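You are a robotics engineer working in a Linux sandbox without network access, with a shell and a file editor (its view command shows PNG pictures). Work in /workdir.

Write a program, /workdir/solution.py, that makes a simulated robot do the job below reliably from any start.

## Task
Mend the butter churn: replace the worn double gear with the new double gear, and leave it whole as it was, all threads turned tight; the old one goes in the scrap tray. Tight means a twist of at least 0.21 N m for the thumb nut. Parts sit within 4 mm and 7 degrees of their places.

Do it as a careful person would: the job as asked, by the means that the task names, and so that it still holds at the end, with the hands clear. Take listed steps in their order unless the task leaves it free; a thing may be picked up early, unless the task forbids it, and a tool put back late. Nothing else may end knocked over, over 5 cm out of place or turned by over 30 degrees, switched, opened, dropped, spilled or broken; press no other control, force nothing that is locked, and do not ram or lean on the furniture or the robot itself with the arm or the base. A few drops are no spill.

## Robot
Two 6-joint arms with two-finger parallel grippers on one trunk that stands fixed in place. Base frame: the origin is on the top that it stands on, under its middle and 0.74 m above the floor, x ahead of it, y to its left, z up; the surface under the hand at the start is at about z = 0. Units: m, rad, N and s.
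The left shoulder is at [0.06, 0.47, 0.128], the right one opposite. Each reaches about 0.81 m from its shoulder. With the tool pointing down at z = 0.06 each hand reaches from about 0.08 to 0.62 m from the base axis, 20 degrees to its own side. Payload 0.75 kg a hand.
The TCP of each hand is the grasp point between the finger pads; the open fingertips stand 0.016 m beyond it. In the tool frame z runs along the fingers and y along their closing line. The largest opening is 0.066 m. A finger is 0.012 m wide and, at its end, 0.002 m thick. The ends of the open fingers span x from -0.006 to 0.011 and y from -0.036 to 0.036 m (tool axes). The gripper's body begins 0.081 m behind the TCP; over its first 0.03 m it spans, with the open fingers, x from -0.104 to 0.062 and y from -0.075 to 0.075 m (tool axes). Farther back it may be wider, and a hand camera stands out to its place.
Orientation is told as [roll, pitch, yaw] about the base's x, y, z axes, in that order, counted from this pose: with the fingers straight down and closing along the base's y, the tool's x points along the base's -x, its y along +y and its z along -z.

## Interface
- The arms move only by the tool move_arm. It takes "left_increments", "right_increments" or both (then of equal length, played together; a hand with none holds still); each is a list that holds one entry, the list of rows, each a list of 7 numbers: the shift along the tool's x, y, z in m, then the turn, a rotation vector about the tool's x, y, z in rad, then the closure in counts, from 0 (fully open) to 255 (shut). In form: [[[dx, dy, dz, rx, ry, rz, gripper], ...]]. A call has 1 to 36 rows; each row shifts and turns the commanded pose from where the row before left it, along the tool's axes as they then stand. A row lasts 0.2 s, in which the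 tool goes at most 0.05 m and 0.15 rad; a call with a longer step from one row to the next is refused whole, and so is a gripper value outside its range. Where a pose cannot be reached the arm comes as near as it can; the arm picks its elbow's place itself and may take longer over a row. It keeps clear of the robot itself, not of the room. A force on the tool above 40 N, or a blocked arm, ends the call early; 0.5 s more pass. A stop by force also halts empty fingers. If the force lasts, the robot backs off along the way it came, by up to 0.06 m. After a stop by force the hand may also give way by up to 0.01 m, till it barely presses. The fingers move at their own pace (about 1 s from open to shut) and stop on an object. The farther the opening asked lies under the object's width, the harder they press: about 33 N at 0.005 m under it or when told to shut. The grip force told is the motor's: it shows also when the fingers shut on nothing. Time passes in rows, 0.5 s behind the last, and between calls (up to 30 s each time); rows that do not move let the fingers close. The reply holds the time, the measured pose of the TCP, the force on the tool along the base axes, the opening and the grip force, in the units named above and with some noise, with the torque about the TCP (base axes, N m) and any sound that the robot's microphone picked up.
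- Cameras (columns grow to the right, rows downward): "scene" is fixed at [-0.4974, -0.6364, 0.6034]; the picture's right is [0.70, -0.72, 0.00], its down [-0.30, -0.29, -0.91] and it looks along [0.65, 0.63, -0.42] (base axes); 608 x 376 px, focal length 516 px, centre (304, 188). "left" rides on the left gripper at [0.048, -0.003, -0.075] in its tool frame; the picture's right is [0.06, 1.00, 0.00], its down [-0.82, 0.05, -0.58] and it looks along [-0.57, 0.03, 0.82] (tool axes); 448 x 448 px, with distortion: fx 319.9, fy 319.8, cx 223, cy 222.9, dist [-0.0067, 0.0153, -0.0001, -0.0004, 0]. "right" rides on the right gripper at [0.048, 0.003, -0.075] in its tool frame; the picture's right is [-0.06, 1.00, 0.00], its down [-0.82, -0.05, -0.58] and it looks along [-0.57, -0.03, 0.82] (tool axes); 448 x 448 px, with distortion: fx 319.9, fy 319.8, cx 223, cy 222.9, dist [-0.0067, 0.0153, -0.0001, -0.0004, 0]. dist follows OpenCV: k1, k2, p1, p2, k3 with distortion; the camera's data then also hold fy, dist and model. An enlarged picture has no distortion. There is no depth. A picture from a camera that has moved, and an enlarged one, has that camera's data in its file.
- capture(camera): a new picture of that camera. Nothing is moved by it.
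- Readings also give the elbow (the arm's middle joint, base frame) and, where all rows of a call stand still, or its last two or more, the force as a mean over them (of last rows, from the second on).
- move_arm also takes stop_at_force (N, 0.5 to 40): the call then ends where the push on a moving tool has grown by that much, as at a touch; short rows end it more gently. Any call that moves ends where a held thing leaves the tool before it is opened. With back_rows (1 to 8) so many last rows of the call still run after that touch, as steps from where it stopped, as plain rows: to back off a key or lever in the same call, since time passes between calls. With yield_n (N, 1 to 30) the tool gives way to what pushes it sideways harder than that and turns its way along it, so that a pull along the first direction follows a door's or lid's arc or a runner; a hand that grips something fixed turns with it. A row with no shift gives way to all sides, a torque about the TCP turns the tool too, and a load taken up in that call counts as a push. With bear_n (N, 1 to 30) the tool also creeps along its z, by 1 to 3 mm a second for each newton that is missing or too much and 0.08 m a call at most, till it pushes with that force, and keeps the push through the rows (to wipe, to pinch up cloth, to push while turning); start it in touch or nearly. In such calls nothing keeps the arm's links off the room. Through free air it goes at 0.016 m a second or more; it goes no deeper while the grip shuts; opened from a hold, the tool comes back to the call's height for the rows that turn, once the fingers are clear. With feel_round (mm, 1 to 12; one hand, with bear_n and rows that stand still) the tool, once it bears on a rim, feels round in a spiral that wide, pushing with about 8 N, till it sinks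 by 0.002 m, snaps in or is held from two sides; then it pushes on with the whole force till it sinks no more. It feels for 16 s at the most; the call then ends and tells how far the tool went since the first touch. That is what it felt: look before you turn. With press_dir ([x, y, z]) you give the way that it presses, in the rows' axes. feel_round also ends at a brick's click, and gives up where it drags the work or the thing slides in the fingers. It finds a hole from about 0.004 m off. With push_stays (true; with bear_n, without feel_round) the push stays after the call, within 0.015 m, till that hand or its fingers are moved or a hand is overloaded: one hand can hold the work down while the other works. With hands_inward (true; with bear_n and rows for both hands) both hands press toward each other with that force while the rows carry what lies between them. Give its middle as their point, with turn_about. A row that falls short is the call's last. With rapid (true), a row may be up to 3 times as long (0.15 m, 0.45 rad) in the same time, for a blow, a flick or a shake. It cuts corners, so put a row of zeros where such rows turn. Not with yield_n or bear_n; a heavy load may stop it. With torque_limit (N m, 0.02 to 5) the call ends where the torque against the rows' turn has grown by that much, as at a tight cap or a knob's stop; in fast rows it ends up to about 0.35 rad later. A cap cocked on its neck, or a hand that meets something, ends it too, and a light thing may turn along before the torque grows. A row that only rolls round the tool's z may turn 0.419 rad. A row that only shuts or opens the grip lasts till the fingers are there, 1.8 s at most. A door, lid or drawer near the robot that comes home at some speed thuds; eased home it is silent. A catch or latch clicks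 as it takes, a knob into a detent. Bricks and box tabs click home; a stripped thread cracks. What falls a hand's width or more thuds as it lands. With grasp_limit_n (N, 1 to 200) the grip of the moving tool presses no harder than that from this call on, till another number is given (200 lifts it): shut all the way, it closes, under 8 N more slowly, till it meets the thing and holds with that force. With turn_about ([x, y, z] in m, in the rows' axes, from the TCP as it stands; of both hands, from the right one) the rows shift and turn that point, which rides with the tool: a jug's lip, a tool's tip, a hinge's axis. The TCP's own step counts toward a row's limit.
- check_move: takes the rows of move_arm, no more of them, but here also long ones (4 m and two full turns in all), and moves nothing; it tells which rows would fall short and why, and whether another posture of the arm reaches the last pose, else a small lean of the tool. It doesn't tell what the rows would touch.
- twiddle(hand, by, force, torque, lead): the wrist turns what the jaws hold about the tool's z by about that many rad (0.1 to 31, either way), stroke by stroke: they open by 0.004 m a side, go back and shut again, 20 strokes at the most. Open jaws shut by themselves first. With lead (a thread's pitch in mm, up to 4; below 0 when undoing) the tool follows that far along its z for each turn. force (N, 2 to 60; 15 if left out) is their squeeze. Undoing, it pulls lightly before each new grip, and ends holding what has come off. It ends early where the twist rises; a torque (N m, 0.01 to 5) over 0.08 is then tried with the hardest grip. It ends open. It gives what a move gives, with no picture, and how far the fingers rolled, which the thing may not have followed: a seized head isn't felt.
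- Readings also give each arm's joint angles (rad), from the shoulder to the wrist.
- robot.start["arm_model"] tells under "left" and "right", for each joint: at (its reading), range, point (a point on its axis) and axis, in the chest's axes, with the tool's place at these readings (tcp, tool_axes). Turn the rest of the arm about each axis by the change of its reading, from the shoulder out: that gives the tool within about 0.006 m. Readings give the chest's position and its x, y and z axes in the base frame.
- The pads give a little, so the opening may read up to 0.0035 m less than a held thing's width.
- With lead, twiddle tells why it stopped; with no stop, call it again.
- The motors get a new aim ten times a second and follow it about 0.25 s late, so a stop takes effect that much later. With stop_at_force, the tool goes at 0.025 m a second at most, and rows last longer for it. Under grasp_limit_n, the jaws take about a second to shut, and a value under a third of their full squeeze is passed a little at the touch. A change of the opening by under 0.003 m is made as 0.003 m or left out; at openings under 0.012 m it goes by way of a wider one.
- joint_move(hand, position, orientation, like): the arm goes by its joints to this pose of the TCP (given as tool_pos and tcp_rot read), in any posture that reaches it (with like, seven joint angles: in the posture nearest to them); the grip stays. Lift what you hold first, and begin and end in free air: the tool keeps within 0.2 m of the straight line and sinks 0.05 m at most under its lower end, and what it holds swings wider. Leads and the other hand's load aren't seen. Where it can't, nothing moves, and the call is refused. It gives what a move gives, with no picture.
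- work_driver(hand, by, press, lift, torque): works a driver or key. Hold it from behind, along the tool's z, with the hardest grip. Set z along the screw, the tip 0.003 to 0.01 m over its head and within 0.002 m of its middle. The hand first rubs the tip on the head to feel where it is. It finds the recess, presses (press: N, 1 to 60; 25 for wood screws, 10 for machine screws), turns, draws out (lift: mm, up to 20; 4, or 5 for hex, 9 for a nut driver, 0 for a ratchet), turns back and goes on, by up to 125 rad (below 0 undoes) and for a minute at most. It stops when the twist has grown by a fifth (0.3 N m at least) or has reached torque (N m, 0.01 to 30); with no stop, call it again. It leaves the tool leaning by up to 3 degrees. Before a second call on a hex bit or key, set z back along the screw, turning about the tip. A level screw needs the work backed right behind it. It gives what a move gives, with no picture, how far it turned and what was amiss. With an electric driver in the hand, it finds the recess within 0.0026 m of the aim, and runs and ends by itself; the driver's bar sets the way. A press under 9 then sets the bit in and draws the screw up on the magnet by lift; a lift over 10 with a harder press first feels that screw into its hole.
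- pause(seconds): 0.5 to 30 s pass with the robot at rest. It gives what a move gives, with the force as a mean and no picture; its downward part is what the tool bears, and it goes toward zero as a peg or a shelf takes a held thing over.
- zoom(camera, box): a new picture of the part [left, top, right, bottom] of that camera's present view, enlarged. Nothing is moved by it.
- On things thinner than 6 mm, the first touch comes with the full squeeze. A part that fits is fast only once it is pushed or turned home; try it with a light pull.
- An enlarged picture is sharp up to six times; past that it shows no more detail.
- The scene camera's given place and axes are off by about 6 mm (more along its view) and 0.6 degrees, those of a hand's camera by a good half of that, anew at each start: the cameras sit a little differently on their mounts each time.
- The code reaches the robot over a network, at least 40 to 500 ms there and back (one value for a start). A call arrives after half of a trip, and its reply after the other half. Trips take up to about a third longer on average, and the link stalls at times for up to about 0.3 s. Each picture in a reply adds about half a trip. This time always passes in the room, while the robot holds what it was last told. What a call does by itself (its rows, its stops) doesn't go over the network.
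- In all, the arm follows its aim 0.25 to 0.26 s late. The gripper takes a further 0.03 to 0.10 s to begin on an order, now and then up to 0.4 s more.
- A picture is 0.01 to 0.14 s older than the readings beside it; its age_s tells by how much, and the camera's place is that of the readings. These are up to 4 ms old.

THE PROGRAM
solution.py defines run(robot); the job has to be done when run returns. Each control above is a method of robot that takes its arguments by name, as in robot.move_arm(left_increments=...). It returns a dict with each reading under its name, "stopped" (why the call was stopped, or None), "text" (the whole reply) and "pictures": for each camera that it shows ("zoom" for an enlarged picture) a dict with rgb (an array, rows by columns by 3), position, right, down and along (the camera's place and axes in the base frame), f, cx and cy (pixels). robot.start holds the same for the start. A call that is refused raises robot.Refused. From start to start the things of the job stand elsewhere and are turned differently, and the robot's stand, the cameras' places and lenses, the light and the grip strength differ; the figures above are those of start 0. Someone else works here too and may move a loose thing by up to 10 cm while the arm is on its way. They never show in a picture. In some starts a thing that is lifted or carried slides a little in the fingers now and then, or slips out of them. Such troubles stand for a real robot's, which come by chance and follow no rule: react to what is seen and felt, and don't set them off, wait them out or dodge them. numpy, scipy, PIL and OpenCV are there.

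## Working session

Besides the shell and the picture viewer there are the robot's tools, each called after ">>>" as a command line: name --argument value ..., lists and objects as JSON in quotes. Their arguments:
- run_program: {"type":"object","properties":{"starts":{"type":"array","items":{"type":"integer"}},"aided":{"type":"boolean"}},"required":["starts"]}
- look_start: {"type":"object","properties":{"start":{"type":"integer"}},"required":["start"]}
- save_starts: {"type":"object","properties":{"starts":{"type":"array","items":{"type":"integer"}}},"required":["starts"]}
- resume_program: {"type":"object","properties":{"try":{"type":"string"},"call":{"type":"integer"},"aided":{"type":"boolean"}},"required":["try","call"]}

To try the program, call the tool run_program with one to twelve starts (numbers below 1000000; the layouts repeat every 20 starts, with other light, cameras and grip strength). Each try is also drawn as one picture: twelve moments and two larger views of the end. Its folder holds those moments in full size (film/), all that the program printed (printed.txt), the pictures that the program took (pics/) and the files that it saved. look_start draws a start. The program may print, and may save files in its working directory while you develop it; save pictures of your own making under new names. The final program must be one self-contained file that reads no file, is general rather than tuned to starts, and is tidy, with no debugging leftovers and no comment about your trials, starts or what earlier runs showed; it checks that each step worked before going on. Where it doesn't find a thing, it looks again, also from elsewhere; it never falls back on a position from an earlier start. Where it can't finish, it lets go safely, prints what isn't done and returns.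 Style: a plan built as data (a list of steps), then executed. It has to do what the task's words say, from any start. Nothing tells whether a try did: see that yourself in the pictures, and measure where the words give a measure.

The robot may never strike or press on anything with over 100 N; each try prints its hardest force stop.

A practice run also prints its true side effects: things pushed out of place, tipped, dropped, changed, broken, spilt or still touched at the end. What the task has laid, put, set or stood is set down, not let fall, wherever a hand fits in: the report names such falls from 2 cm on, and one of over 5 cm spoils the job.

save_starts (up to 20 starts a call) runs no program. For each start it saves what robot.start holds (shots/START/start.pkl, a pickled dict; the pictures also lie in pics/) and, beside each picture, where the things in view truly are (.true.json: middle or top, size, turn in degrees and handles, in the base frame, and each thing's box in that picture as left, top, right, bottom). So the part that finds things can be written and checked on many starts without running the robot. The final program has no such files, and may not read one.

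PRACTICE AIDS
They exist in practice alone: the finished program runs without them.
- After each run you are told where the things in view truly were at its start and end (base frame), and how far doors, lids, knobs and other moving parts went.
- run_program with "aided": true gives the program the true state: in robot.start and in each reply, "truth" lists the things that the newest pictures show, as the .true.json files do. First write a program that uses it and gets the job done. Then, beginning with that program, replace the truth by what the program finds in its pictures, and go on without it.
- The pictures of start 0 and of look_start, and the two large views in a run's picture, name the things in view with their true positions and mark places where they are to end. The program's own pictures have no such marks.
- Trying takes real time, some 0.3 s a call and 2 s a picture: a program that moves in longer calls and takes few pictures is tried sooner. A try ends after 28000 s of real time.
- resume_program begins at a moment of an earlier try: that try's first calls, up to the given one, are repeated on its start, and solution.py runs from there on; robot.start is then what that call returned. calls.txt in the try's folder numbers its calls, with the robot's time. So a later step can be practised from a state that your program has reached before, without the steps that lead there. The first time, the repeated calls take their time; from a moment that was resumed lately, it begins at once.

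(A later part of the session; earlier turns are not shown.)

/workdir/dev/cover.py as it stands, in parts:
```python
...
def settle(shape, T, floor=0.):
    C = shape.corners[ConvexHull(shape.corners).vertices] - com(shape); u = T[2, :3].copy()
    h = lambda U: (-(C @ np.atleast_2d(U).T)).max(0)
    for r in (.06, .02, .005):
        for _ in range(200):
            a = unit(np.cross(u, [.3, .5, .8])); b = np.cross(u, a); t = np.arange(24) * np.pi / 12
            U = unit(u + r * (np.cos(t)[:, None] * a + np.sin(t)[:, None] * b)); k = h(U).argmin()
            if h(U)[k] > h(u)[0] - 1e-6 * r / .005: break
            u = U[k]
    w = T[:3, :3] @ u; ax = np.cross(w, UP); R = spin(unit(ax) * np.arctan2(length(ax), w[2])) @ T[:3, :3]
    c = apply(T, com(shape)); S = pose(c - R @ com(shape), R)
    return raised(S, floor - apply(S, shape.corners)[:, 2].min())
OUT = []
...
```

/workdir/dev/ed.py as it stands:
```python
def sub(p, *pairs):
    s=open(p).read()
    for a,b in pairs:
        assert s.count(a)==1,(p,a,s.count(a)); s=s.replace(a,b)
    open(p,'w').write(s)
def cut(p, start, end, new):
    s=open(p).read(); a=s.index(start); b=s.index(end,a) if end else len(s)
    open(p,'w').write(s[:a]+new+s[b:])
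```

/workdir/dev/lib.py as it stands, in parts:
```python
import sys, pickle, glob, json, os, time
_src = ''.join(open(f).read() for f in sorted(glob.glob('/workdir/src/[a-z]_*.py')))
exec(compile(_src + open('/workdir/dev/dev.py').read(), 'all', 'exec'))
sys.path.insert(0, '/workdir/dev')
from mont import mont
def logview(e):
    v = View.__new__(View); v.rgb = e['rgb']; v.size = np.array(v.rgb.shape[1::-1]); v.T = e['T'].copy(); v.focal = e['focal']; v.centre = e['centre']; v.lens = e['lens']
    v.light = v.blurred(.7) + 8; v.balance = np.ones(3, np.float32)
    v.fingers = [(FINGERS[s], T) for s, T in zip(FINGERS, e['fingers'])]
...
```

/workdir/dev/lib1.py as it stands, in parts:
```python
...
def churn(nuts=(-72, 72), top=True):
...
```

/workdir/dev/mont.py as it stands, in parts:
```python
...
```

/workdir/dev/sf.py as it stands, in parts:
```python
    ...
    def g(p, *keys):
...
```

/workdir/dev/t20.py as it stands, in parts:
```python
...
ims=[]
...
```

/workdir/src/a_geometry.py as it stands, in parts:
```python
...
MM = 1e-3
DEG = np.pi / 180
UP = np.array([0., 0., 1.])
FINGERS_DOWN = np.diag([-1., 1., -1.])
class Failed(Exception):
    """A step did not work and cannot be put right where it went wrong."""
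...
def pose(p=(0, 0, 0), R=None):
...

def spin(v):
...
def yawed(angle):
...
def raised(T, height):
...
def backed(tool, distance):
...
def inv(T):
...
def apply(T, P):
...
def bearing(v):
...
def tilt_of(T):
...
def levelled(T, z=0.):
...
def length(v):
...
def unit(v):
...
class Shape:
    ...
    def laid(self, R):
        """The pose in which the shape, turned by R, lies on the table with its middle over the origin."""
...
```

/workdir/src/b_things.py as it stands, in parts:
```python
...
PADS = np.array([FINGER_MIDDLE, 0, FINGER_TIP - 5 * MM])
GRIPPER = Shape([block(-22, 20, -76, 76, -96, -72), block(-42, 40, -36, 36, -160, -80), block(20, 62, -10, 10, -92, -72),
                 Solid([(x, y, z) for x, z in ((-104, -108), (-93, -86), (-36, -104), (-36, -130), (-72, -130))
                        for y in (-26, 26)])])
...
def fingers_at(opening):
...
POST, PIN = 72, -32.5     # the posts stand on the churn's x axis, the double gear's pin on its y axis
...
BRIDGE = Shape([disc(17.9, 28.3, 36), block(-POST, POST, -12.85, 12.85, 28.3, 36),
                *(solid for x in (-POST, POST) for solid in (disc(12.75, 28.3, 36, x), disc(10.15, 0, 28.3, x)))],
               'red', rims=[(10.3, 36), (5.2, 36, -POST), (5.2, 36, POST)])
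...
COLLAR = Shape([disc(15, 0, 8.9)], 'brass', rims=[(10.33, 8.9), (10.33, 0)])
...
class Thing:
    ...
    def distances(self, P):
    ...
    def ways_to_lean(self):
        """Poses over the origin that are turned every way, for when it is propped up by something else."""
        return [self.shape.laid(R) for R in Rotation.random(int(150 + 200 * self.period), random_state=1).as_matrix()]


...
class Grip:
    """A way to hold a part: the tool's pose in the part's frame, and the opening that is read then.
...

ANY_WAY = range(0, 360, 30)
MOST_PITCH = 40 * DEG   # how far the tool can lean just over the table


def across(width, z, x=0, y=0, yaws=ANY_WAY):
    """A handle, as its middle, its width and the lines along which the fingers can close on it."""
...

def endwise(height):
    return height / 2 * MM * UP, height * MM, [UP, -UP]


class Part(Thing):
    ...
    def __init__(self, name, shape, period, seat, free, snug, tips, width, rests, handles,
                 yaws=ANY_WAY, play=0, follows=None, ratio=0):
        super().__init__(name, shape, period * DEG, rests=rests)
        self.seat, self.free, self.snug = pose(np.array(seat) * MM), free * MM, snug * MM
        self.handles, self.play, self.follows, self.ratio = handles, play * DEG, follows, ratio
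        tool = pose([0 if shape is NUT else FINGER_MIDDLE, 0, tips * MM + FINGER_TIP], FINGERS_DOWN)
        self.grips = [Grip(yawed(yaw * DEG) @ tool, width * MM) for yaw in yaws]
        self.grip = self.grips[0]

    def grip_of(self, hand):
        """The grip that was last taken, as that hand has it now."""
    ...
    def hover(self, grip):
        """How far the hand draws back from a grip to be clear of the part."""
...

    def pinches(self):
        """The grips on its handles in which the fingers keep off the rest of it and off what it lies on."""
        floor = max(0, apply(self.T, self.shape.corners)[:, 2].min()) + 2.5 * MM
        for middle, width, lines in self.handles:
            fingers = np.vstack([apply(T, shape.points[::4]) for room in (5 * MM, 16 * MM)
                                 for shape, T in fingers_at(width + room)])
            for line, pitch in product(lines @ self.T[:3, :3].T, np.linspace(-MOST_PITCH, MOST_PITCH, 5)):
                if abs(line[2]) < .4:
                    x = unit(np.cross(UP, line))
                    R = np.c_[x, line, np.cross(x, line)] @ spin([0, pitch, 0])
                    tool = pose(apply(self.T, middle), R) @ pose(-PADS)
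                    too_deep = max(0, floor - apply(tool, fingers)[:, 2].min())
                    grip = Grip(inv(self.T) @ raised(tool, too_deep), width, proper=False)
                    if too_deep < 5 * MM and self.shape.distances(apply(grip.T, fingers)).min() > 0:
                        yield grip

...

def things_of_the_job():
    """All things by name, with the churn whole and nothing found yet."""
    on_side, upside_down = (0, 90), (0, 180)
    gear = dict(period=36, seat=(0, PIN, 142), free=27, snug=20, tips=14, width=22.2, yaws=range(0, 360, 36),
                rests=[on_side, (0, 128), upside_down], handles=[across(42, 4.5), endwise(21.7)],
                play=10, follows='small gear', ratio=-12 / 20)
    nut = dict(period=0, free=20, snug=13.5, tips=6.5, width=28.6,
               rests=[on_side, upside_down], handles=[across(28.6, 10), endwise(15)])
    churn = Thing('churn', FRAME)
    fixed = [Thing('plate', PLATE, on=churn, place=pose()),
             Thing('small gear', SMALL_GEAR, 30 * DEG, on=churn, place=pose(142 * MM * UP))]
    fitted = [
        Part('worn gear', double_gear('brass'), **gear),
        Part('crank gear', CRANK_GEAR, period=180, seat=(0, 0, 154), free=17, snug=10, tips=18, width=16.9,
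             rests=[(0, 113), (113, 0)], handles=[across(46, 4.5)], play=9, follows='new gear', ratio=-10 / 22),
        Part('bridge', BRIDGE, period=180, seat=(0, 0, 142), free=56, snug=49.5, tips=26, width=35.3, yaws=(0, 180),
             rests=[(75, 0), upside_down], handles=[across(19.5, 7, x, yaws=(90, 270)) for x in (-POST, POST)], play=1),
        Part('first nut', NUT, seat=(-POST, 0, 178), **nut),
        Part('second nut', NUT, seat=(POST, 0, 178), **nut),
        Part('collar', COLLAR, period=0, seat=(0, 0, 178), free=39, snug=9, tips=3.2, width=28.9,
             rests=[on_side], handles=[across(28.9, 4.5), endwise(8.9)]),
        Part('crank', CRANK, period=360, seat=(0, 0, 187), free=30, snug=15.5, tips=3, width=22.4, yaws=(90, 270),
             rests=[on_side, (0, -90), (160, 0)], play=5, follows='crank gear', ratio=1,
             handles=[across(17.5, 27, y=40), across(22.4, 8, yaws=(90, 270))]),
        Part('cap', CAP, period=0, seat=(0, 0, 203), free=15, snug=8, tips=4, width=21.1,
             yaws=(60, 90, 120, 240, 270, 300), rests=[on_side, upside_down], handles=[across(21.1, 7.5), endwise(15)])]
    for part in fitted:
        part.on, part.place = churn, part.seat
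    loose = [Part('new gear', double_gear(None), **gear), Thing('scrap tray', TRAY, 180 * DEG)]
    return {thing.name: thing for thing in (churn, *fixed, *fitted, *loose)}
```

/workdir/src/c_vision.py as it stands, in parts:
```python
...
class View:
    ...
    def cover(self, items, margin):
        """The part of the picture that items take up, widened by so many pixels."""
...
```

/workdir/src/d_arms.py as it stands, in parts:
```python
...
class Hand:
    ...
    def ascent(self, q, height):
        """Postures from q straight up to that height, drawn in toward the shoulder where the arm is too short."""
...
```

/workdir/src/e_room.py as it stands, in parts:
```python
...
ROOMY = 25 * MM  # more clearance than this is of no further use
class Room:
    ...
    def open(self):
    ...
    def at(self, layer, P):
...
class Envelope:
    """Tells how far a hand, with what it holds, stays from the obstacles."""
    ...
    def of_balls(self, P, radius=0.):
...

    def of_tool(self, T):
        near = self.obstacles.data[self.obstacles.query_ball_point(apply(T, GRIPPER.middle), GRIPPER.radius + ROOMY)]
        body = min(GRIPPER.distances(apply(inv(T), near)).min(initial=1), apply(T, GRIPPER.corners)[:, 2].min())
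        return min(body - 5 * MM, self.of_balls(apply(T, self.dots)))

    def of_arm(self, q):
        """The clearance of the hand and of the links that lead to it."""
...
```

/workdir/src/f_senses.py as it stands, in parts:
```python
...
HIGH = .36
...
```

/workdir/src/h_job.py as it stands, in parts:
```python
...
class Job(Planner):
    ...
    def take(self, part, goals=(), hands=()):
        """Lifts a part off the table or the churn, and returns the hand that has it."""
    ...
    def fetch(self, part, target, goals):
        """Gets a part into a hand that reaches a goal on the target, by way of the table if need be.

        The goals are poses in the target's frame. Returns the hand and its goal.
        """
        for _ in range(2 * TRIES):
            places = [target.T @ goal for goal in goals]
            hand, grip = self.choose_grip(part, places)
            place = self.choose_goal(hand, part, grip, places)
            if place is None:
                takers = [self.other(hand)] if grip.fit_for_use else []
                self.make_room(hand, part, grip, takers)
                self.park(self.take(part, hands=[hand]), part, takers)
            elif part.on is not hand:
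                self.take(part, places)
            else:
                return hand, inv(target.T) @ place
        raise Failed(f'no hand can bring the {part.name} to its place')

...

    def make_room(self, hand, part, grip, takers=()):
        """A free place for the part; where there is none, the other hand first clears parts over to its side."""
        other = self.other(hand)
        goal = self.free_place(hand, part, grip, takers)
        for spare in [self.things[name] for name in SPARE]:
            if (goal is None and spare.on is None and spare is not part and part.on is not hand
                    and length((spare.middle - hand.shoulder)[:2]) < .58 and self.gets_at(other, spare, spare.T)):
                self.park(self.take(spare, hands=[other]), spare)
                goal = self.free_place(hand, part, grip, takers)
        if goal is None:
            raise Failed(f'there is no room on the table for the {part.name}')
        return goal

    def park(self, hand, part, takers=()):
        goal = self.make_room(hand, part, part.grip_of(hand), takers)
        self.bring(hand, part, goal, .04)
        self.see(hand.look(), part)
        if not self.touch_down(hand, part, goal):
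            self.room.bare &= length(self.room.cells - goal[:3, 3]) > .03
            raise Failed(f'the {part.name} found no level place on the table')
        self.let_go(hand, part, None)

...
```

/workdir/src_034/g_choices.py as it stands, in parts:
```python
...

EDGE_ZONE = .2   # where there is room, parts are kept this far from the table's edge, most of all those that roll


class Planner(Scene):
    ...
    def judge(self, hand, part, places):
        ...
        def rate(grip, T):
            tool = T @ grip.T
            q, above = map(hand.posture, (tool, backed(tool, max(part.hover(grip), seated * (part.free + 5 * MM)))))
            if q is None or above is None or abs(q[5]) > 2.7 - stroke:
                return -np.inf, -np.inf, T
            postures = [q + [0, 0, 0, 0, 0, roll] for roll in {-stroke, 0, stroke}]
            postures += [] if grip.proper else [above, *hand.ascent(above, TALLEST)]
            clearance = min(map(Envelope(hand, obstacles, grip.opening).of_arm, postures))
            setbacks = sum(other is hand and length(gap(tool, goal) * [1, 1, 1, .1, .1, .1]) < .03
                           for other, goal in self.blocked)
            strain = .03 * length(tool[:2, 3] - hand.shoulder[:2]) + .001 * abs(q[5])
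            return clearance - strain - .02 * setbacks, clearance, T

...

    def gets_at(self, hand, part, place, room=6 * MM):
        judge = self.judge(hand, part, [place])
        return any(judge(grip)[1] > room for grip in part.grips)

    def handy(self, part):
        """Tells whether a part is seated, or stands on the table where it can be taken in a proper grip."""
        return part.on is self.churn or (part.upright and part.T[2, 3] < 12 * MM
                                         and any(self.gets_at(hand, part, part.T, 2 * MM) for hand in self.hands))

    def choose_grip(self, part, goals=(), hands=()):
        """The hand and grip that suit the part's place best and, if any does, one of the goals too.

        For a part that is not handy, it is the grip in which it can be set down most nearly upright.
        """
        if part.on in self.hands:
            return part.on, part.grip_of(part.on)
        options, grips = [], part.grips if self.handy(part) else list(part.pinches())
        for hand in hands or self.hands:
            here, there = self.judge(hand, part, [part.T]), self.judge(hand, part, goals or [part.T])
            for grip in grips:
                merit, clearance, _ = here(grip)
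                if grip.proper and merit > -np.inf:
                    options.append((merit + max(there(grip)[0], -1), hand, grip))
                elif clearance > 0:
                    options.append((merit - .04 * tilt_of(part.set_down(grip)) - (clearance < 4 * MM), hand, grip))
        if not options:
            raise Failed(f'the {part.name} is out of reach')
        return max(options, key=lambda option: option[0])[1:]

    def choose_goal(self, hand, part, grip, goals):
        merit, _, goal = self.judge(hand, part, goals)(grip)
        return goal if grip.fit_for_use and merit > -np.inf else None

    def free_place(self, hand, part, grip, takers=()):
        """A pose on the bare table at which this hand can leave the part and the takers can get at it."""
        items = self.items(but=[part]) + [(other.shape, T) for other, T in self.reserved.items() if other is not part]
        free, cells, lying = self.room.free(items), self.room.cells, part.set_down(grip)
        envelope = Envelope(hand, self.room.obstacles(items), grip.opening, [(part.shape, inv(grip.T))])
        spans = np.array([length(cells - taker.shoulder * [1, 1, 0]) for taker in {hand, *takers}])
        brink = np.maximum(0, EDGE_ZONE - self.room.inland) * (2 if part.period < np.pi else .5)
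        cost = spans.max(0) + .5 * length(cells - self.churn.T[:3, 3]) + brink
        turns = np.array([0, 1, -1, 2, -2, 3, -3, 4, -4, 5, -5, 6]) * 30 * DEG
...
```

View /workdir/pics/b.png

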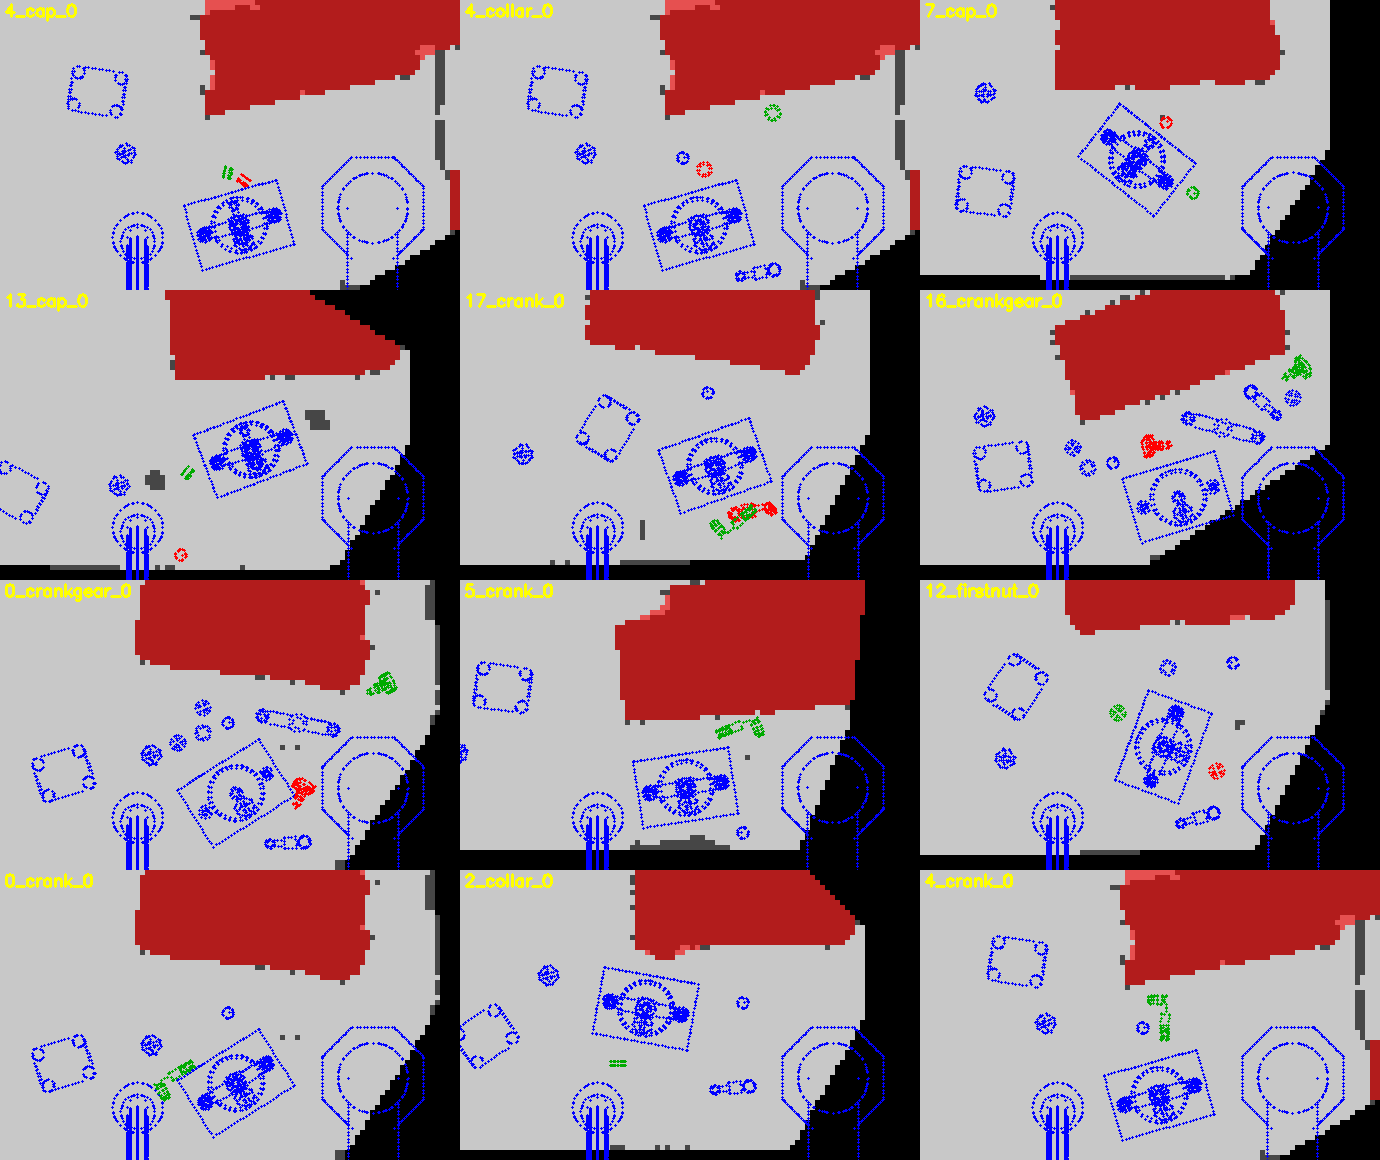

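```bash
cd /workdir && cp -r src src_037 && python3 - <<'EOF'
exec(open('dev/ed.py').read())
B='src/b_things.py'
sub(B,
("""ANY_WAY = range(0, 360, 30)
MOST_PITCH = 40 * DEG   # how far the tool can lean just over the table


def across(width, z, x=0, y=0, yaws=ANY_WAY):""",
"""LEANS = np.arange(-50, 41, 10) * DEG   # how the tool can lean just over the table; its camera's side is the slimmer


def across(width, z, x=0, y=0, yaws=range(0, 360, 15)):"""),
("""def endwise(height):
    return height / 2 * MM * UP, height * MM, [UP, -UP]""",
"""def endwise(height, y=0):
    return np.array([0, y, height / 2]) * MM, height * MM, [UP, -UP]"""),
("yaws=ANY_WAY, play=0","yaws=range(0, 360, 30), play=0"),
("""        return [self.shape.laid(R) for R in Rotation.random(int(150 + 200 * self.period), random_state=1).as_matrix()]""",
"""        turns = Rotation.random(int(150 + 200 * self.period), random_state=1).as_matrix()
        return [self.shape.laid(R) for R in turns if R[2, 2] > 0 or self.shape is not COLLAR]"""),
("handles=[across(42, 4.5), endwise(21.7)],","handles=[across(42, 4.5), across(22.2, 17), endwise(21.7)],"),
("handles=[across(46, 4.5)], play=9, follows='new gear', ratio=-10 / 22),","handles=[across(46, 4.5), across(16.9, 22)],\n             play=9, follows='new gear', ratio=-10 / 22),"),
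("""rests=[(75, 0), upside_down], handles=[across(19.5, 7, x, yaws=(90, 270)) for x in (-POST, POST)], play=1),""",
"""rests=[(75, 0), upside_down], play=1,
             handles=[*(across(19.5, z, x, yaws=(90, 270)) for x in (-POST, POST) for z in (8, 12)),
                      *(across(25.3, 31, x, yaws=(0, 180)) for x in (-50, -28, 28, 50))]),"""),
("handles=[across(17.5, 27, y=40), across(22.4, 8, yaws=(90, 270))]),","handles=[across(17.5, 27, y=40), across(22.4, 8, yaws=(90, 270)), endwise(16), endwise(16, y=-28)]),"),
)
cut(B,"    def pinches(self):","def things_of_the_job",'''    def pinches(self, T):
        """The grips on its handles in which, as it lies in pose T, the fingers keep off the rest of it and its floor."""
        floor = max(0, apply(T, self.shape.corners)[:, 2].min()) + 2.5 * MM
        for middle, width, lines in self.handles:
            fingers = np.vstack([apply(place, shape.points[::4]) for room in (5 * MM, 16 * MM)
                                 for shape, place in fingers_at(width + room)])
            for line, lean in product(lines @ T[:3, :3].T, LEANS):
                if abs(line[2]) < .4:
                    x = unit(np.cross(UP, line))
                    tool = pose(apply(T, middle), np.c_[x, line, np.cross(x, line)] @ spin([0, lean, 0])) @ pose(-PADS)
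                    too_deep = max(0, floor - apply(tool, fingers)[:, 2].min())
                    grip = Grip(inv(T) @ raised(tool, too_deep), width, proper=False)
                    if too_deep < 5 * MM and self.shape.distances(apply(grip.T, fingers)).min() > 0:
                        yield grip

    def ways_down(self, grip):
        """Its poses over the origin where a hand that faces along x sets it down, by how far the hand leans."""
        x, y, z = grip.T[2, :3]
        fingers = np.vstack([apply(grip.T @ place, shape.corners) for shape, place in fingers_at(grip.opening)])
        leans = sorted([np.clip(np.arctan2(x, -z), LEANS[0], LEANS[-1]), *LEANS], key=abs)
        tools = [FINGERS_DOWN @ spin([-np.clip(y, -.17, .17), 0, 0]) @ spin([0, lean, 0]) for lean in leans]
        poses = [self.shape.laid(R @ grip.T[:3, :3].T) for R in tools]
        return [T for T in poses if apply(T, fingers)[:, 2].min() > MM] or poses[:1]

    def misfit(self, T):
        """How far a pose on the table is from standing, and from being steady."""
        return tilt_of(T) + apply(T, self.shape.middle)[2] / .03

    def ranked_pinches(self, T):
        """The pinches, each with the least misfit that it can be set down with, the best first."""
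        return sorted(((min(map(self.misfit, self.ways_down(grip))), grip) for grip in self.pinches(T)),
                      key=lambda pair: pair[0])


''')
G='src/g_choices.py'
sub(G,
("""            tool = T @ grip.T
            q, above = map(hand.posture, (tool, backed(tool, max(part.hover(grip), seated * (part.free + 5 * MM)))))
""","""            tool, envelope = T @ grip.T, Envelope(hand, obstacles, grip.opening)
            if not grip.proper and envelope.of_tool(tool) < 0:
                return -np.inf, -np.inf, T
            q, above = map(hand.posture, (tool, backed(tool, max(part.hover(grip), seated * (part.free + 5 * MM)))))
"""),
("clearance = min(map(Envelope(hand, obstacles, grip.opening).of_arm, postures))","clearance = min(map(envelope.of_arm, postures))"),
("""    def gets_at(self, hand, part, place, room=6 * MM):
        judge = self.judge(hand, part, [place])
        return any(judge(grip)[1] > room for grip in part.grips)""",
"""    def gets_at(self, hand, part, place, grips=(), room=6 * MM):
        judge = self.judge(hand, part, [place])
        return any(judge(grip)[1] > room for grip in grips or part.grips)"""),
("self.gets_at(hand, part, part.T, 2 * MM) for hand in self.hands))","self.gets_at(hand, part, part.T, room=2 * MM) for hand in self.hands))"),
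("EDGE_ZONE = .2   # where there is room, parts are kept this far from the table's edge, most of all those that roll\n",
 "EDGE_ZONE = .2       # where there is room, parts are kept this far from the table's edge, most of all those that roll\nRIGHTING = 45 * DEG  # from this tilt a part that is let go comes to stand\n"),
)
cut(G,"    def choose_grip","    def choose_goal",'''    def choose_grip(self, part, goals=(), hands=()):
        """The hand and grip that suit the part's place best and, if any does, one of the goals too."""
        if part.on in self.hands:
            return part.on, part.grip_of(part.on)
        options = list(self.proper_options(part, goals, hands or self.hands) if self.handy(part)
                       else self.makeshift_options(part, hands or self.hands))
        if not options:
            raise Failed(f'the {part.name} is out of reach')
        return max(options, key=lambda option: option[0])[1:]

    def proper_options(self, part, goals, hands):
        for hand in hands:
            here, there = self.judge(hand, part, [part.T]), self.judge(hand, part, goals or [part.T])
            for grip in part.grips:
                merit = here(grip)[0]
                if merit > -np.inf:
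                    yield merit + max(there(grip)[0], -1), hand, grip

    def makeshift_options(self, part, hands):
        """Merit, hand and pinch for a part that isn't handy, which is then to be set down as upright as can be."""
        best, judges = -np.inf, [(hand, self.judge(hand, part, [part.T])) for hand in hands]
        for (misfit, grip), (hand, judge) in product(part.ranked_pinches(part.T), judges):
            if best > ROOMY - .04 * misfit:
                return
            merit, clearance, _ = judge(grip)
            if clearance > 0:
                merit -= .04 * misfit + .003 * (np.pi - tilt_of(part.T @ grip.T)) + (clearance < 4 * MM)
                best = max(best, merit)
                yield merit, hand, grip

''')
cut(G,"    def free_place",None,'''    def free_place(self, hand, part, grip, taker=None):
        """A pose on the bare table at which this hand can leave the part and the taker can get at it, or None.

        A part that hangs askew is left as upright as can be, and so that it can be taken on from there.
        """
        ways = part.ways_down(grip)
        if grip.fit_for_use:
            return self.place_for(hand, part, grip, min(ways, key=part.misfit), taker)
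        other, plain = self.other(hand), ways[0]
        best = next(T for T in ways if part.misfit(T) < min(map(part.misfit, ways)) + .1)
        wishes = [*product([best] if best is plain else [best, plain], (hand, other), [.3]), (plain, other, np.inf)]
        goals = (self.place_for(hand, part, grip, *wish) for wish in [*wishes, (plain, None)])
        return next((goal for goal in goals if goal is not None), None)

    def place_for(self, hand, part, grip, lying, taker, leeway=0.):
        """A free place for a part that lies so, where the taker has a grip that is within leeway of the best."""
        items = self.items(but=[part]) + [(other.shape, T) for other, T in self.reserved.items() if other is not part]
        free, cells, obstacles = self.room.free(items), self.room.cells, self.room.obstacles(items)
        envelope = Envelope(hand, obstacles, grip.opening, [(part.shape, inv(grip.T))])
        spans = np.array([length(cells - one.shoulder * [1, 1, 0]) for one in {hand, taker or hand}])
        brink = np.maximum(0, EDGE_ZONE - self.room.inland) * (2 if part.period < np.pi else .5)
        cost = spans.max(0) + .5 * length(cells - self.churn.T[:3, 3]) + brink
        turns = np.array([0, 1, -1, 2, -2, 3, -3, 4, -4, 5, -5, 6]) * 30 * DEG
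        left, grips = levelled(lying), part.grips
        if tilt_of(lying) > RIGHTING:
            left, ranked = lying, part.ranked_pinches(lying)
            grips = [pinch for misfit, pinch in ranked if misfit <= ranked[0][0] + leeway]

        def fitting(spot, margin, room):
            for turn in turns + bearing(spot - hand.shoulder):
                place = pose(spot) @ yawed(turn)
                if (self.room.at(free, apply(place @ lying, part.shape.dots)).min() > margin
                        and envelope.of_tool(place @ lying @ grip.T) > room
                        and (not taker or any(envelope.of_body(place @ left @ next_grip.T) > 6 * MM
                                              for next_grip in grips))):
                    yield place

        def workable(place, room):
            tool = place @ lying @ grip.T
            q, back, up = map(hand.posture, (tool, backed(tool, part.hover(grip)), raised(tool, .08)))
            return (q is not None and back is not None and up is not None and abs(q[5]) < 2.6
                    and all(envelope.of_arm(above) > room for above in [back, *hand.ascent(q, HIGH)])
                    and (not taker or self.gets_at(taker, part, place @ left, grips)))

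        for margin in (22 * MM, 12 * MM) if grip.fit_for_use else (45 * MM, 22 * MM, 12 * MM):
            room = min(.7 * margin, .8 * ROOMY)
            usable = (free > margin + 10 * MM) & (spans.min(0) > .195) & (spans.max(0) < .56)
            usable[1::2] &= grip.fit_for_use
            usable[:, 1::2] &= grip.fit_for_use
            for spot in cells[usable][np.argsort(cost[usable])]:
                for place in islice(fitting(spot, margin, room), 2 if grip.fit_for_use else 6):
                    if workable(place, room):
                        return place @ lying
        return None
''')
sub('src/e_room.py',
("""    def of_tool(self, T):
        near = self.obstacles.data[self.obstacles.query_ball_point(apply(T, GRIPPER.middle), GRIPPER.radius + ROOMY)]
        body = min(GRIPPER.distances(apply(inv(T), near)).min(initial=1), apply(T, GRIPPER.corners)[:, 2].min())
        return min(body - 5 * MM, self.of_balls(apply(T, self.dots)))
""","""    def of_body(self, T):
        near = self.obstacles.data[self.obstacles.query_ball_point(apply(T, GRIPPER.middle), GRIPPER.radius + ROOMY)]
        return min(GRIPPER.distances(apply(inv(T), near)).min(initial=1), apply(T, GRIPPER.corners)[:, 2].min()) - 5 * MM

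    def of_tool(self, T):
        return min(self.of_body(T), self.of_balls(apply(T, self.dots)))
"""))
sub('src/h_job.py',
("""                takers = [self.other(hand)] if grip.fit_for_use else []
                self.make_room(hand, part, grip, takers)
                self.park(self.take(part, hands=[hand]), part, takers)""",
"""                self.make_room(hand, part, grip, self.other(hand))
                self.park(self.take(part, hands=[hand]), part, self.other(hand))"""),
("def make_room(self, hand, part, grip, takers=()):","def make_room(self, hand, part, grip, taker=None):"),
("""        goal = self.free_place(hand, part, grip, takers)
        for""","""        goal = self.free_place(hand, part, grip, taker)
        for"""),
("                goal = self.free_place(hand, part, grip, takers)","                goal = self.free_place(hand, part, grip, taker)"),
("""    def park(self, hand, part, takers=()):
        goal = self.make_room(hand, part, part.grip_of(hand), takers)""","""    def park(self, hand, part, taker=None):
        goal = self.make_room(hand, part, part.grip_of(hand), taker)"""))
sub('dev/cover.py',("    return raised(S, floor - apply(S, shape.corners)[:, 2].min())","    if shape is COLLAR and S[2, 2] < -.5: S = S @ pose([0, 0, .0089], spin([np.pi, 0, 0]))\n    return raised(S, floor - apply(S, shape.corners)[:, 2].min())"))
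EOF
python3 - <<'EOF'
exec(open('/workdir/dev/lib.py').read())
# how low does the gripper body come, by lean, with the pads 8 mm over the table
for lean in range(-55,50,5):
    T=pose([0,0,.008],FINGERS_DOWN@spin([0,lean*DEG,0]))@pose(-PADS); print(lean,'%.0f'%(apply(T,GRIPPER.corners)[:,2].min()*1e3),end=' | ')
EOF
```

```text
-55 7 | -50 16 | -45 25 | -40 34 | -35 42 | -30 50 | -25 58 | -20 66 | -15 73 | -10 80 | -5 86 | 0 91 | 5 88 | 10 85 | 15 77 | 20 66 | 25 55 | 30 44 | 35 32 | 40 21 | 45 9 | 
```

```bash
cd /workdir && python3 - <<'EOF'
exec(open('dev/ed.py').read())
sub('src/e_room.py',
("""        return min(GRIPPER.distances(apply(inv(T), near)).min(initial=1), apply(T, GRIPPER.corners)[:, 2].min()) - 5 * MM
""","""        over_table = apply(T, GRIPPER.corners)[:, 2].min() - 5 * MM
        return min(GRIPPER.distances(apply(inv(T), near)).min(initial=1) - 5 * MM, 2 * over_table)
"""))
EOF
cp pics/cover.txt pics/cover0.txt; rm -f pics/fail_*; (OMP_NUM_THREADS=1 python3 dev/cover.py 1 > pics/cover.txt 2>&1 &) ; sleep 420; grep -c ' ok' pics/cover.txt; cut -c1-170 pics/cover.txt | head -70
```

```text
125
1/cap/0 open [168. -21.   8.] tilt 0 | | ok 0s
1/crank/0 open [ 184. -343.   21.] tilt 0 | | ok 0s
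1/collar/0 open [ 213. -421.    5.] tilt 0 | | ok 0s
1/first nut/0 open [226.  79.   8.] tilt 0 | | ok 0s
1/second nut/0 open [200. 126.   8.] tilt 0 | | ok 0s
0/cap/0 near [ -72. -208.   11.] tilt 90 | R25*34 | ok 5s
1/bridge/0 open [373. -23.  18.] tilt 0 | | ok 0s
0/crank/0 open [ 55. -79.  12.] tilt 90 | L1*52 90>90 L25*42 | ok 2s
0/collar/0 open [ 235. -230.    5.] tilt 0 | | ok 0s
0/first nut/0 open [ 153. -369.    8.] tilt 0 | | ok 0s
1/crank gear/0 open [ 53. -69.  14.] tilt 113 | R6*19 54>0 | ok 2s
0/second nut/0 near [ 183. -215.    8.] tilt 0 | | ok 0s
1/worn gear/0 open [323. -78.  11.] tilt 0 | R7 L19 | ok 5s
0/bridge/0 open [ 195. -233.   15.] tilt 75 | R8*0 [route 1<20] 25>25 R25*40 25>25 R25*40 25>25 R25*40 25>25 | FAIL the bridge does not stand free 4s
0/crank gear/0 open [  42. -323.   14.] tilt 114 | R2*41 24>0 | ok 2s
2/cap/0 near [ 140. -197.   11.] tilt 90 | R4*21 70>90 R25*21 30>0 | ok 3s
2/crank/0 near [  60. -116.   21.] tilt 0 | | ok 0s
0/worn gear/0 near [ -79. -179.   11.] tilt 0 | R15 L25 | ok 4s
2/collar/0 near [ 89. -40.  15.] tilt 90 | R8*20 50>0 | ok 2s
2/first nut/0 open [ 201. -347.    8.] tilt 0 | | ok 0s
2/second nut/0 near [  95. -178.    8.] tilt 0 | | ok 0s
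3/cap/0 open [ -13. -189.   11.] tilt 90 | R11*26 20>0 | ok 2s
2/bridge/0 open [ 114. -270.   18.] tilt 180 | R20*0 180>180 R18*40 140>180 R25*40 [route -9<21] 90>75 L25*10 25>25 | FAIL the bridge does not stand free 12s
2/crank gear/0 open [221. 114.  29.] tilt 0 | | ok 0s
3/crank/0 open [ 79. -24.  11.] tilt 155 | R20*26 161>160 R24*27 112>90 R25*10 30>0 | ok 10s
3/collar/0 open [ -31. -157.    5.] tilt 0 | | ok 0s
3/first nut/0 open [  59. -130.    8.] tilt 0 | | ok 0s
2/worn gear/0 open [321.  21.  11.] tilt 0 | L25 | ok 2s
3/second nut/0 open [ -38. -346.    8.] tilt 0 | | ok 0s
3/bridge/0 open [161.  54.  18.] tilt 0 | | ok 0s
3/crank gear/0 open [ 301. -409.   29.] tilt 0 | R15*30 | ok 7s
4/cap/0 near [ 114. -212.   11.] tilt 90 | R5*17 60>90 R17*24 [route -6<25] 20>0 | ok 8s
3/worn gear/0 base [ 169. -300.   44.] tilt 90 | R13*41 [route -17<5] L4 | ok 5s
4/crank/0 open [ 181. -201.   12.] tilt 90 | R5*13 40>0 | ok 3s
4/collar/0 near [ 137. -213.    5.] tilt 0 | R12*20 | ok 4s
4/first nut/0 near [  95. -305.    8.] tilt 0 | R4*10 | ok 4s
4/second nut/0 near [ 130. -295.    8.] tilt 180 | R14*40 90>90 R5*33 | ok 9s
5/cap/0 base [ 34. -96.  30.] tilt 0 | R1*50 [route 4<10] 50>0 | ok 19s
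4/bridge/0 open [ 133. -297.   15.] tilt 75 | R14*10 25>25 R25*40 25>25 R25*40 25>25 R25*40 25>25 | FAIL the bridge does not stand free 9s
5/crank/0 open [ 171. -284.   12.] tilt 90 | R1*20 70>90 L8*34 | ok 9s
5/collar/0 open [114. -51.   5.] tilt 0 | | ok 0s
4/crank gear/0 base [  41. -105.   51.] tilt 0 | R14*40 [route -25<25] | ok 5s
5/first nut/0 near [  63. -311.   15.] tilt 90 | | FAIL the first nut is out of reach 0s
4/worn gear/0 open [ -99. -150.   16.] tilt 128 | [route -34<15] R17*43 [route -35<15] 40>0 L17 | ok 5s
6/cap/0 near [ 122. -169.   11.] tilt 90 | R3*40 80>90 R20*30 | ok 3s
6/crank/0 near [  67. -152.   12.] tilt 90 | R6*43 | ok 3s
5/second nut/0 open [ 178. -410.    8.] tilt 180 | | FAIL the second nut is out of reach 0s
6/collar/0 near [ 124. -183.   15.] tilt 90 | R9*44 20>0 | ok 2s
6/first nut/0 near [  65. -160.   15.] tilt 90 | R6*16 30>0 | ok 1s
6/second nut/0 open [ -46. -219.   15.] tilt 90 | R20*40 | ok 2s
6/bridge/0 open [316.  36.  18.] tilt 0 | | ok 0s
6/crank gear/0 open [106. -17.  29.] tilt 0 | | ok 0s
6/worn gear/0 near [160. -18.  11.] tilt 0 | L-2 | ok 2s
5/bridge/0 near [ 147. -104.   15.] tilt 75 | L25 R18*0 75>75 L25*10 25>25 L25*40 25>25 L25*40 25>25 | FAIL the bridge does not stand free 9s
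7/cap/0 near [ 230. -216.    8.] tilt 0 | R2*40 | ok 2s
7/crank/0 near [  52. -118.   12.] tilt 90 | R21*20 80>90 R11*34 | ok 4s
7/collar/0 open [266. -88.  15.] tilt 90 | | FAIL the collar is out of reach 0s
7/first nut/0 near [  92. -251.    8.] tilt 180 | R5*40 90>90 R25*26 20>0 | ok 7s
7/second nut/0 open [ -50. -278.    8.] tilt 180 | R25*40 90>90 R10*42 | ok 8s
7/bridge/0 near [ 182. -259.   18.] tilt 0 | R8*20 | ok 2s
7/crank gear/0 base [ 245. -122.   48.] tilt 0 | | FAIL the crank gear is out of reach 1s
7/worn gear/0 open [227. 105.  16.] tilt 129 | L23*40 49>0 L25 | ok 3s
8/cap/0 open [ 169. -286.    8.] tilt 0 | | ok 0s
8/crank/0 open [ 223. -286.   12.] tilt 90 | R25*40 | ok 1s
8/collar/0 open [53. 76.  5.] tilt 0 | | ok 0s
5/crank gear/0 open [ 163. -275.   14.] tilt 114 | L9 R8*21 94>114 L25*8 74>114 L23*40 24>0 | ok 38s
8/first nut/0 near [223.  76.   8.] tilt 180 | L12*40 90>90 L24*30 | ok 5s
5/worn gear/0 open [  89. -341.   11.] tilt 0 | L9 R3 L13 | ok 4s
8/second nut/0 open [441. 132.   8.] tilt 180 | L25*40 90>90 L25*42 | ok 7s
8/bridge/0 open [251. 123.  15.] tilt 75 | L25*0 25>25 L25*40 25>25 L25*40 25>25 L25*40 25>25 | FAIL the bridge does not stand free 2s
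```

```bash
cd /workdir; pgrep -f cover.py | wc -l; grep -c ' ok' pics/cover.txt; wc -l pics/cover.txt; grep -E 'FAIL|route|Error' pics/cover.txt | cut -c1-190
```

```text
0
125
144 pics/cover.txt
0/bridge/0 open [ 195. -233.   15.] tilt 75 | R8*0 [route 1<20] 25>25 R25*40 25>25 R25*40 25>25 R25*40 25>25 | FAIL the bridge does not stand free 4s
2/bridge/0 open [ 114. -270.   18.] tilt 180 | R20*0 180>180 R18*40 140>180 R25*40 [route -9<21] 90>75 L25*10 25>25 | FAIL the bridge does not stand free 12s
4/cap/0 near [ 114. -212.   11.] tilt 90 | R5*17 60>90 R17*24 [route -6<25] 20>0 | ok 8s
3/worn gear/0 base [ 169. -300.   44.] tilt 90 | R13*41 [route -17<5] L4 | ok 5s
5/cap/0 base [ 34. -96.  30.] tilt 0 | R1*50 [route 4<10] 50>0 | ok 19s
4/bridge/0 open [ 133. -297.   15.] tilt 75 | R14*10 25>25 R25*40 25>25 R25*40 25>25 R25*40 25>25 | FAIL the bridge does not stand free 9s
4/crank gear/0 base [  41. -105.   51.] tilt 0 | R14*40 [route -25<25] | ok 5s
5/first nut/0 near [  63. -311.   15.] tilt 90 | | FAIL the first nut is out of reach 0s
4/worn gear/0 open [ -99. -150.   16.] tilt 128 | [route -34<15] R17*43 [route -35<15] 40>0 L17 | ok 5s
5/second nut/0 open [ 178. -410.    8.] tilt 180 | | FAIL the second nut is out of reach 0s
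5/bridge/0 near [ 147. -104.   15.] tilt 75 | L25 R18*0 75>75 L25*10 25>25 L25*40 25>25 L25*40 25>25 | FAIL the bridge does not stand free 9s
7/collar/0 open [266. -88.  15.] tilt 90 | | FAIL the collar is out of reach 0s
7/crank gear/0 base [ 245. -122.   48.] tilt 0 | | FAIL the crank gear is out of reach 1s
8/bridge/0 open [251. 123.  15.] tilt 75 | L25*0 25>25 L25*40 25>25 L25*40 25>25 L25*40 25>25 | FAIL the bridge does not stand free 2s
9/bridge/0 near [ 222. -316.   18.] tilt 180 | R5*10 120>180 L16*40 90>75 L25*0 25>25 L25*50 25>25 | FAIL the bridge does not stand free 5s
10/second nut/0 open [ 260. -303.   15.] tilt 90 | | FAIL the second nut is out of reach 0s
10/bridge/0 base [ 234. -220.   37.] tilt 75 | R6*20 45>75 L25*0 25>25 L25*40 25>25 L25*40 25>25 | FAIL the bridge does not stand free 3s
10/worn gear/0 near [ 132. -369.   22.] tilt 90 | | FAIL the worn gear is out of reach 0s
11/collar/0 near [ 74. -20.  15.] tilt 90 | | FAIL the collar is out of reach 0s
16/bridge/0 near [  98. -127.   20.] tilt 11 | | FAIL the bridge is out of reach 0s
13/bridge/0 open [ -44. -238.   15.] tilt 75 | R25*0 25>25 R25*40 25>25 R25*40 25>25 R25*40 25>25 | FAIL the bridge does not stand free 3s
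13/worn gear/0 near [ 271. -183.   11.] tilt 0 | | FAIL the worn gear is out of reach 1s
17/bridge/0 open [ 264. -335.   15.] tilt 75 | R1*10 25>25 R25*40 25>25 R25*40 25>25 R25*40 25>25 | FAIL the bridge does not stand free 2s
19/bridge/0 near [  84. -339.   18.] tilt 180 | R14*10 120>180 L25*40 90>75 L25*0 25>25 L25*40 25>25 | FAIL the bridge does not stand free 14s
```

```bash
cd /workdir && python3 - <<'EOF'
exec(open('/workdir/dev/lib.py').read())
b=things_of_the_job()['bridge']; T=BRIDGE.laid(spin([75*DEG,0,0]))
L0=LEANS
for z in (6,7,8,9,10,11,12):
    b.handles=[across(19.5,z,POST,yaws=(90,270))]
    LEANS=np.arange(-50,41,2)*DEG; gs=list(b.pinches(T)); LEANS=np.arange(-52,43,2)*DEG
    r=sorted((min(map(tilt_of,b.ways_down(g)))/DEG,180-tilt_of(T@g.T)/DEG,np.sign((T@g.T)[2,0])) for g in gs)
    print(z,np.round(r[:5]).tolist())
EOF
python3 dev/t20.py 5_firstnut_0 5_secondnut_0 7_collar_0 7_crankgear_0 10_secondnut_0 10_worngear_0 11_collar_0 16_bridge_0 13_worngear_0 >/dev/null
```

```text
6 [[13.0, 20.0, -1.0], [15.0, 8.0, 1.0], [15.0, 10.0, 1.0], [15.0, 12.0, 1.0], [15.0, 18.0, -1.0]]
7 [[15.0, 8.0, 1.0], [15.0, 18.0, -1.0], [17.0, 16.0, -1.0], [17.0, 6.0, 1.0], [19.0, 14.0, -1.0]]
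8 [[15.0, 8.0, 1.0], [17.0, 16.0, -1.0], [17.0, 6.0, 1.0], [19.0, 14.0, -1.0], [19.0, 4.0, 1.0]]
9 [[17.0, 6.0, 1.0], [19.0, 14.0, -1.0], [19.0, 4.0, 1.0], [21.0, 12.0, -1.0], [21.0, 2.0, 1.0]]
10 [[19.0, 4.0, 1.0], [21.0, 12.0, -1.0], [21.0, 2.0, 1.0], [23.0, 0.0, -1.0], [23.0, 10.0, -1.0]]
11 [[21.0, 2.0, 1.0], [23.0, 0.0, -1.0], [23.0, 10.0, -1.0], [25.0, 8.0, -1.0], [25.0, 2.0, -1.0]]
12 [[23.0, 0.0, -1.0], [23.0, 10.0, -1.0], [25.0, 8.0, -1.0], [25.0, 2.0, -1.0], [27.0, 4.0, -1.0]]
```

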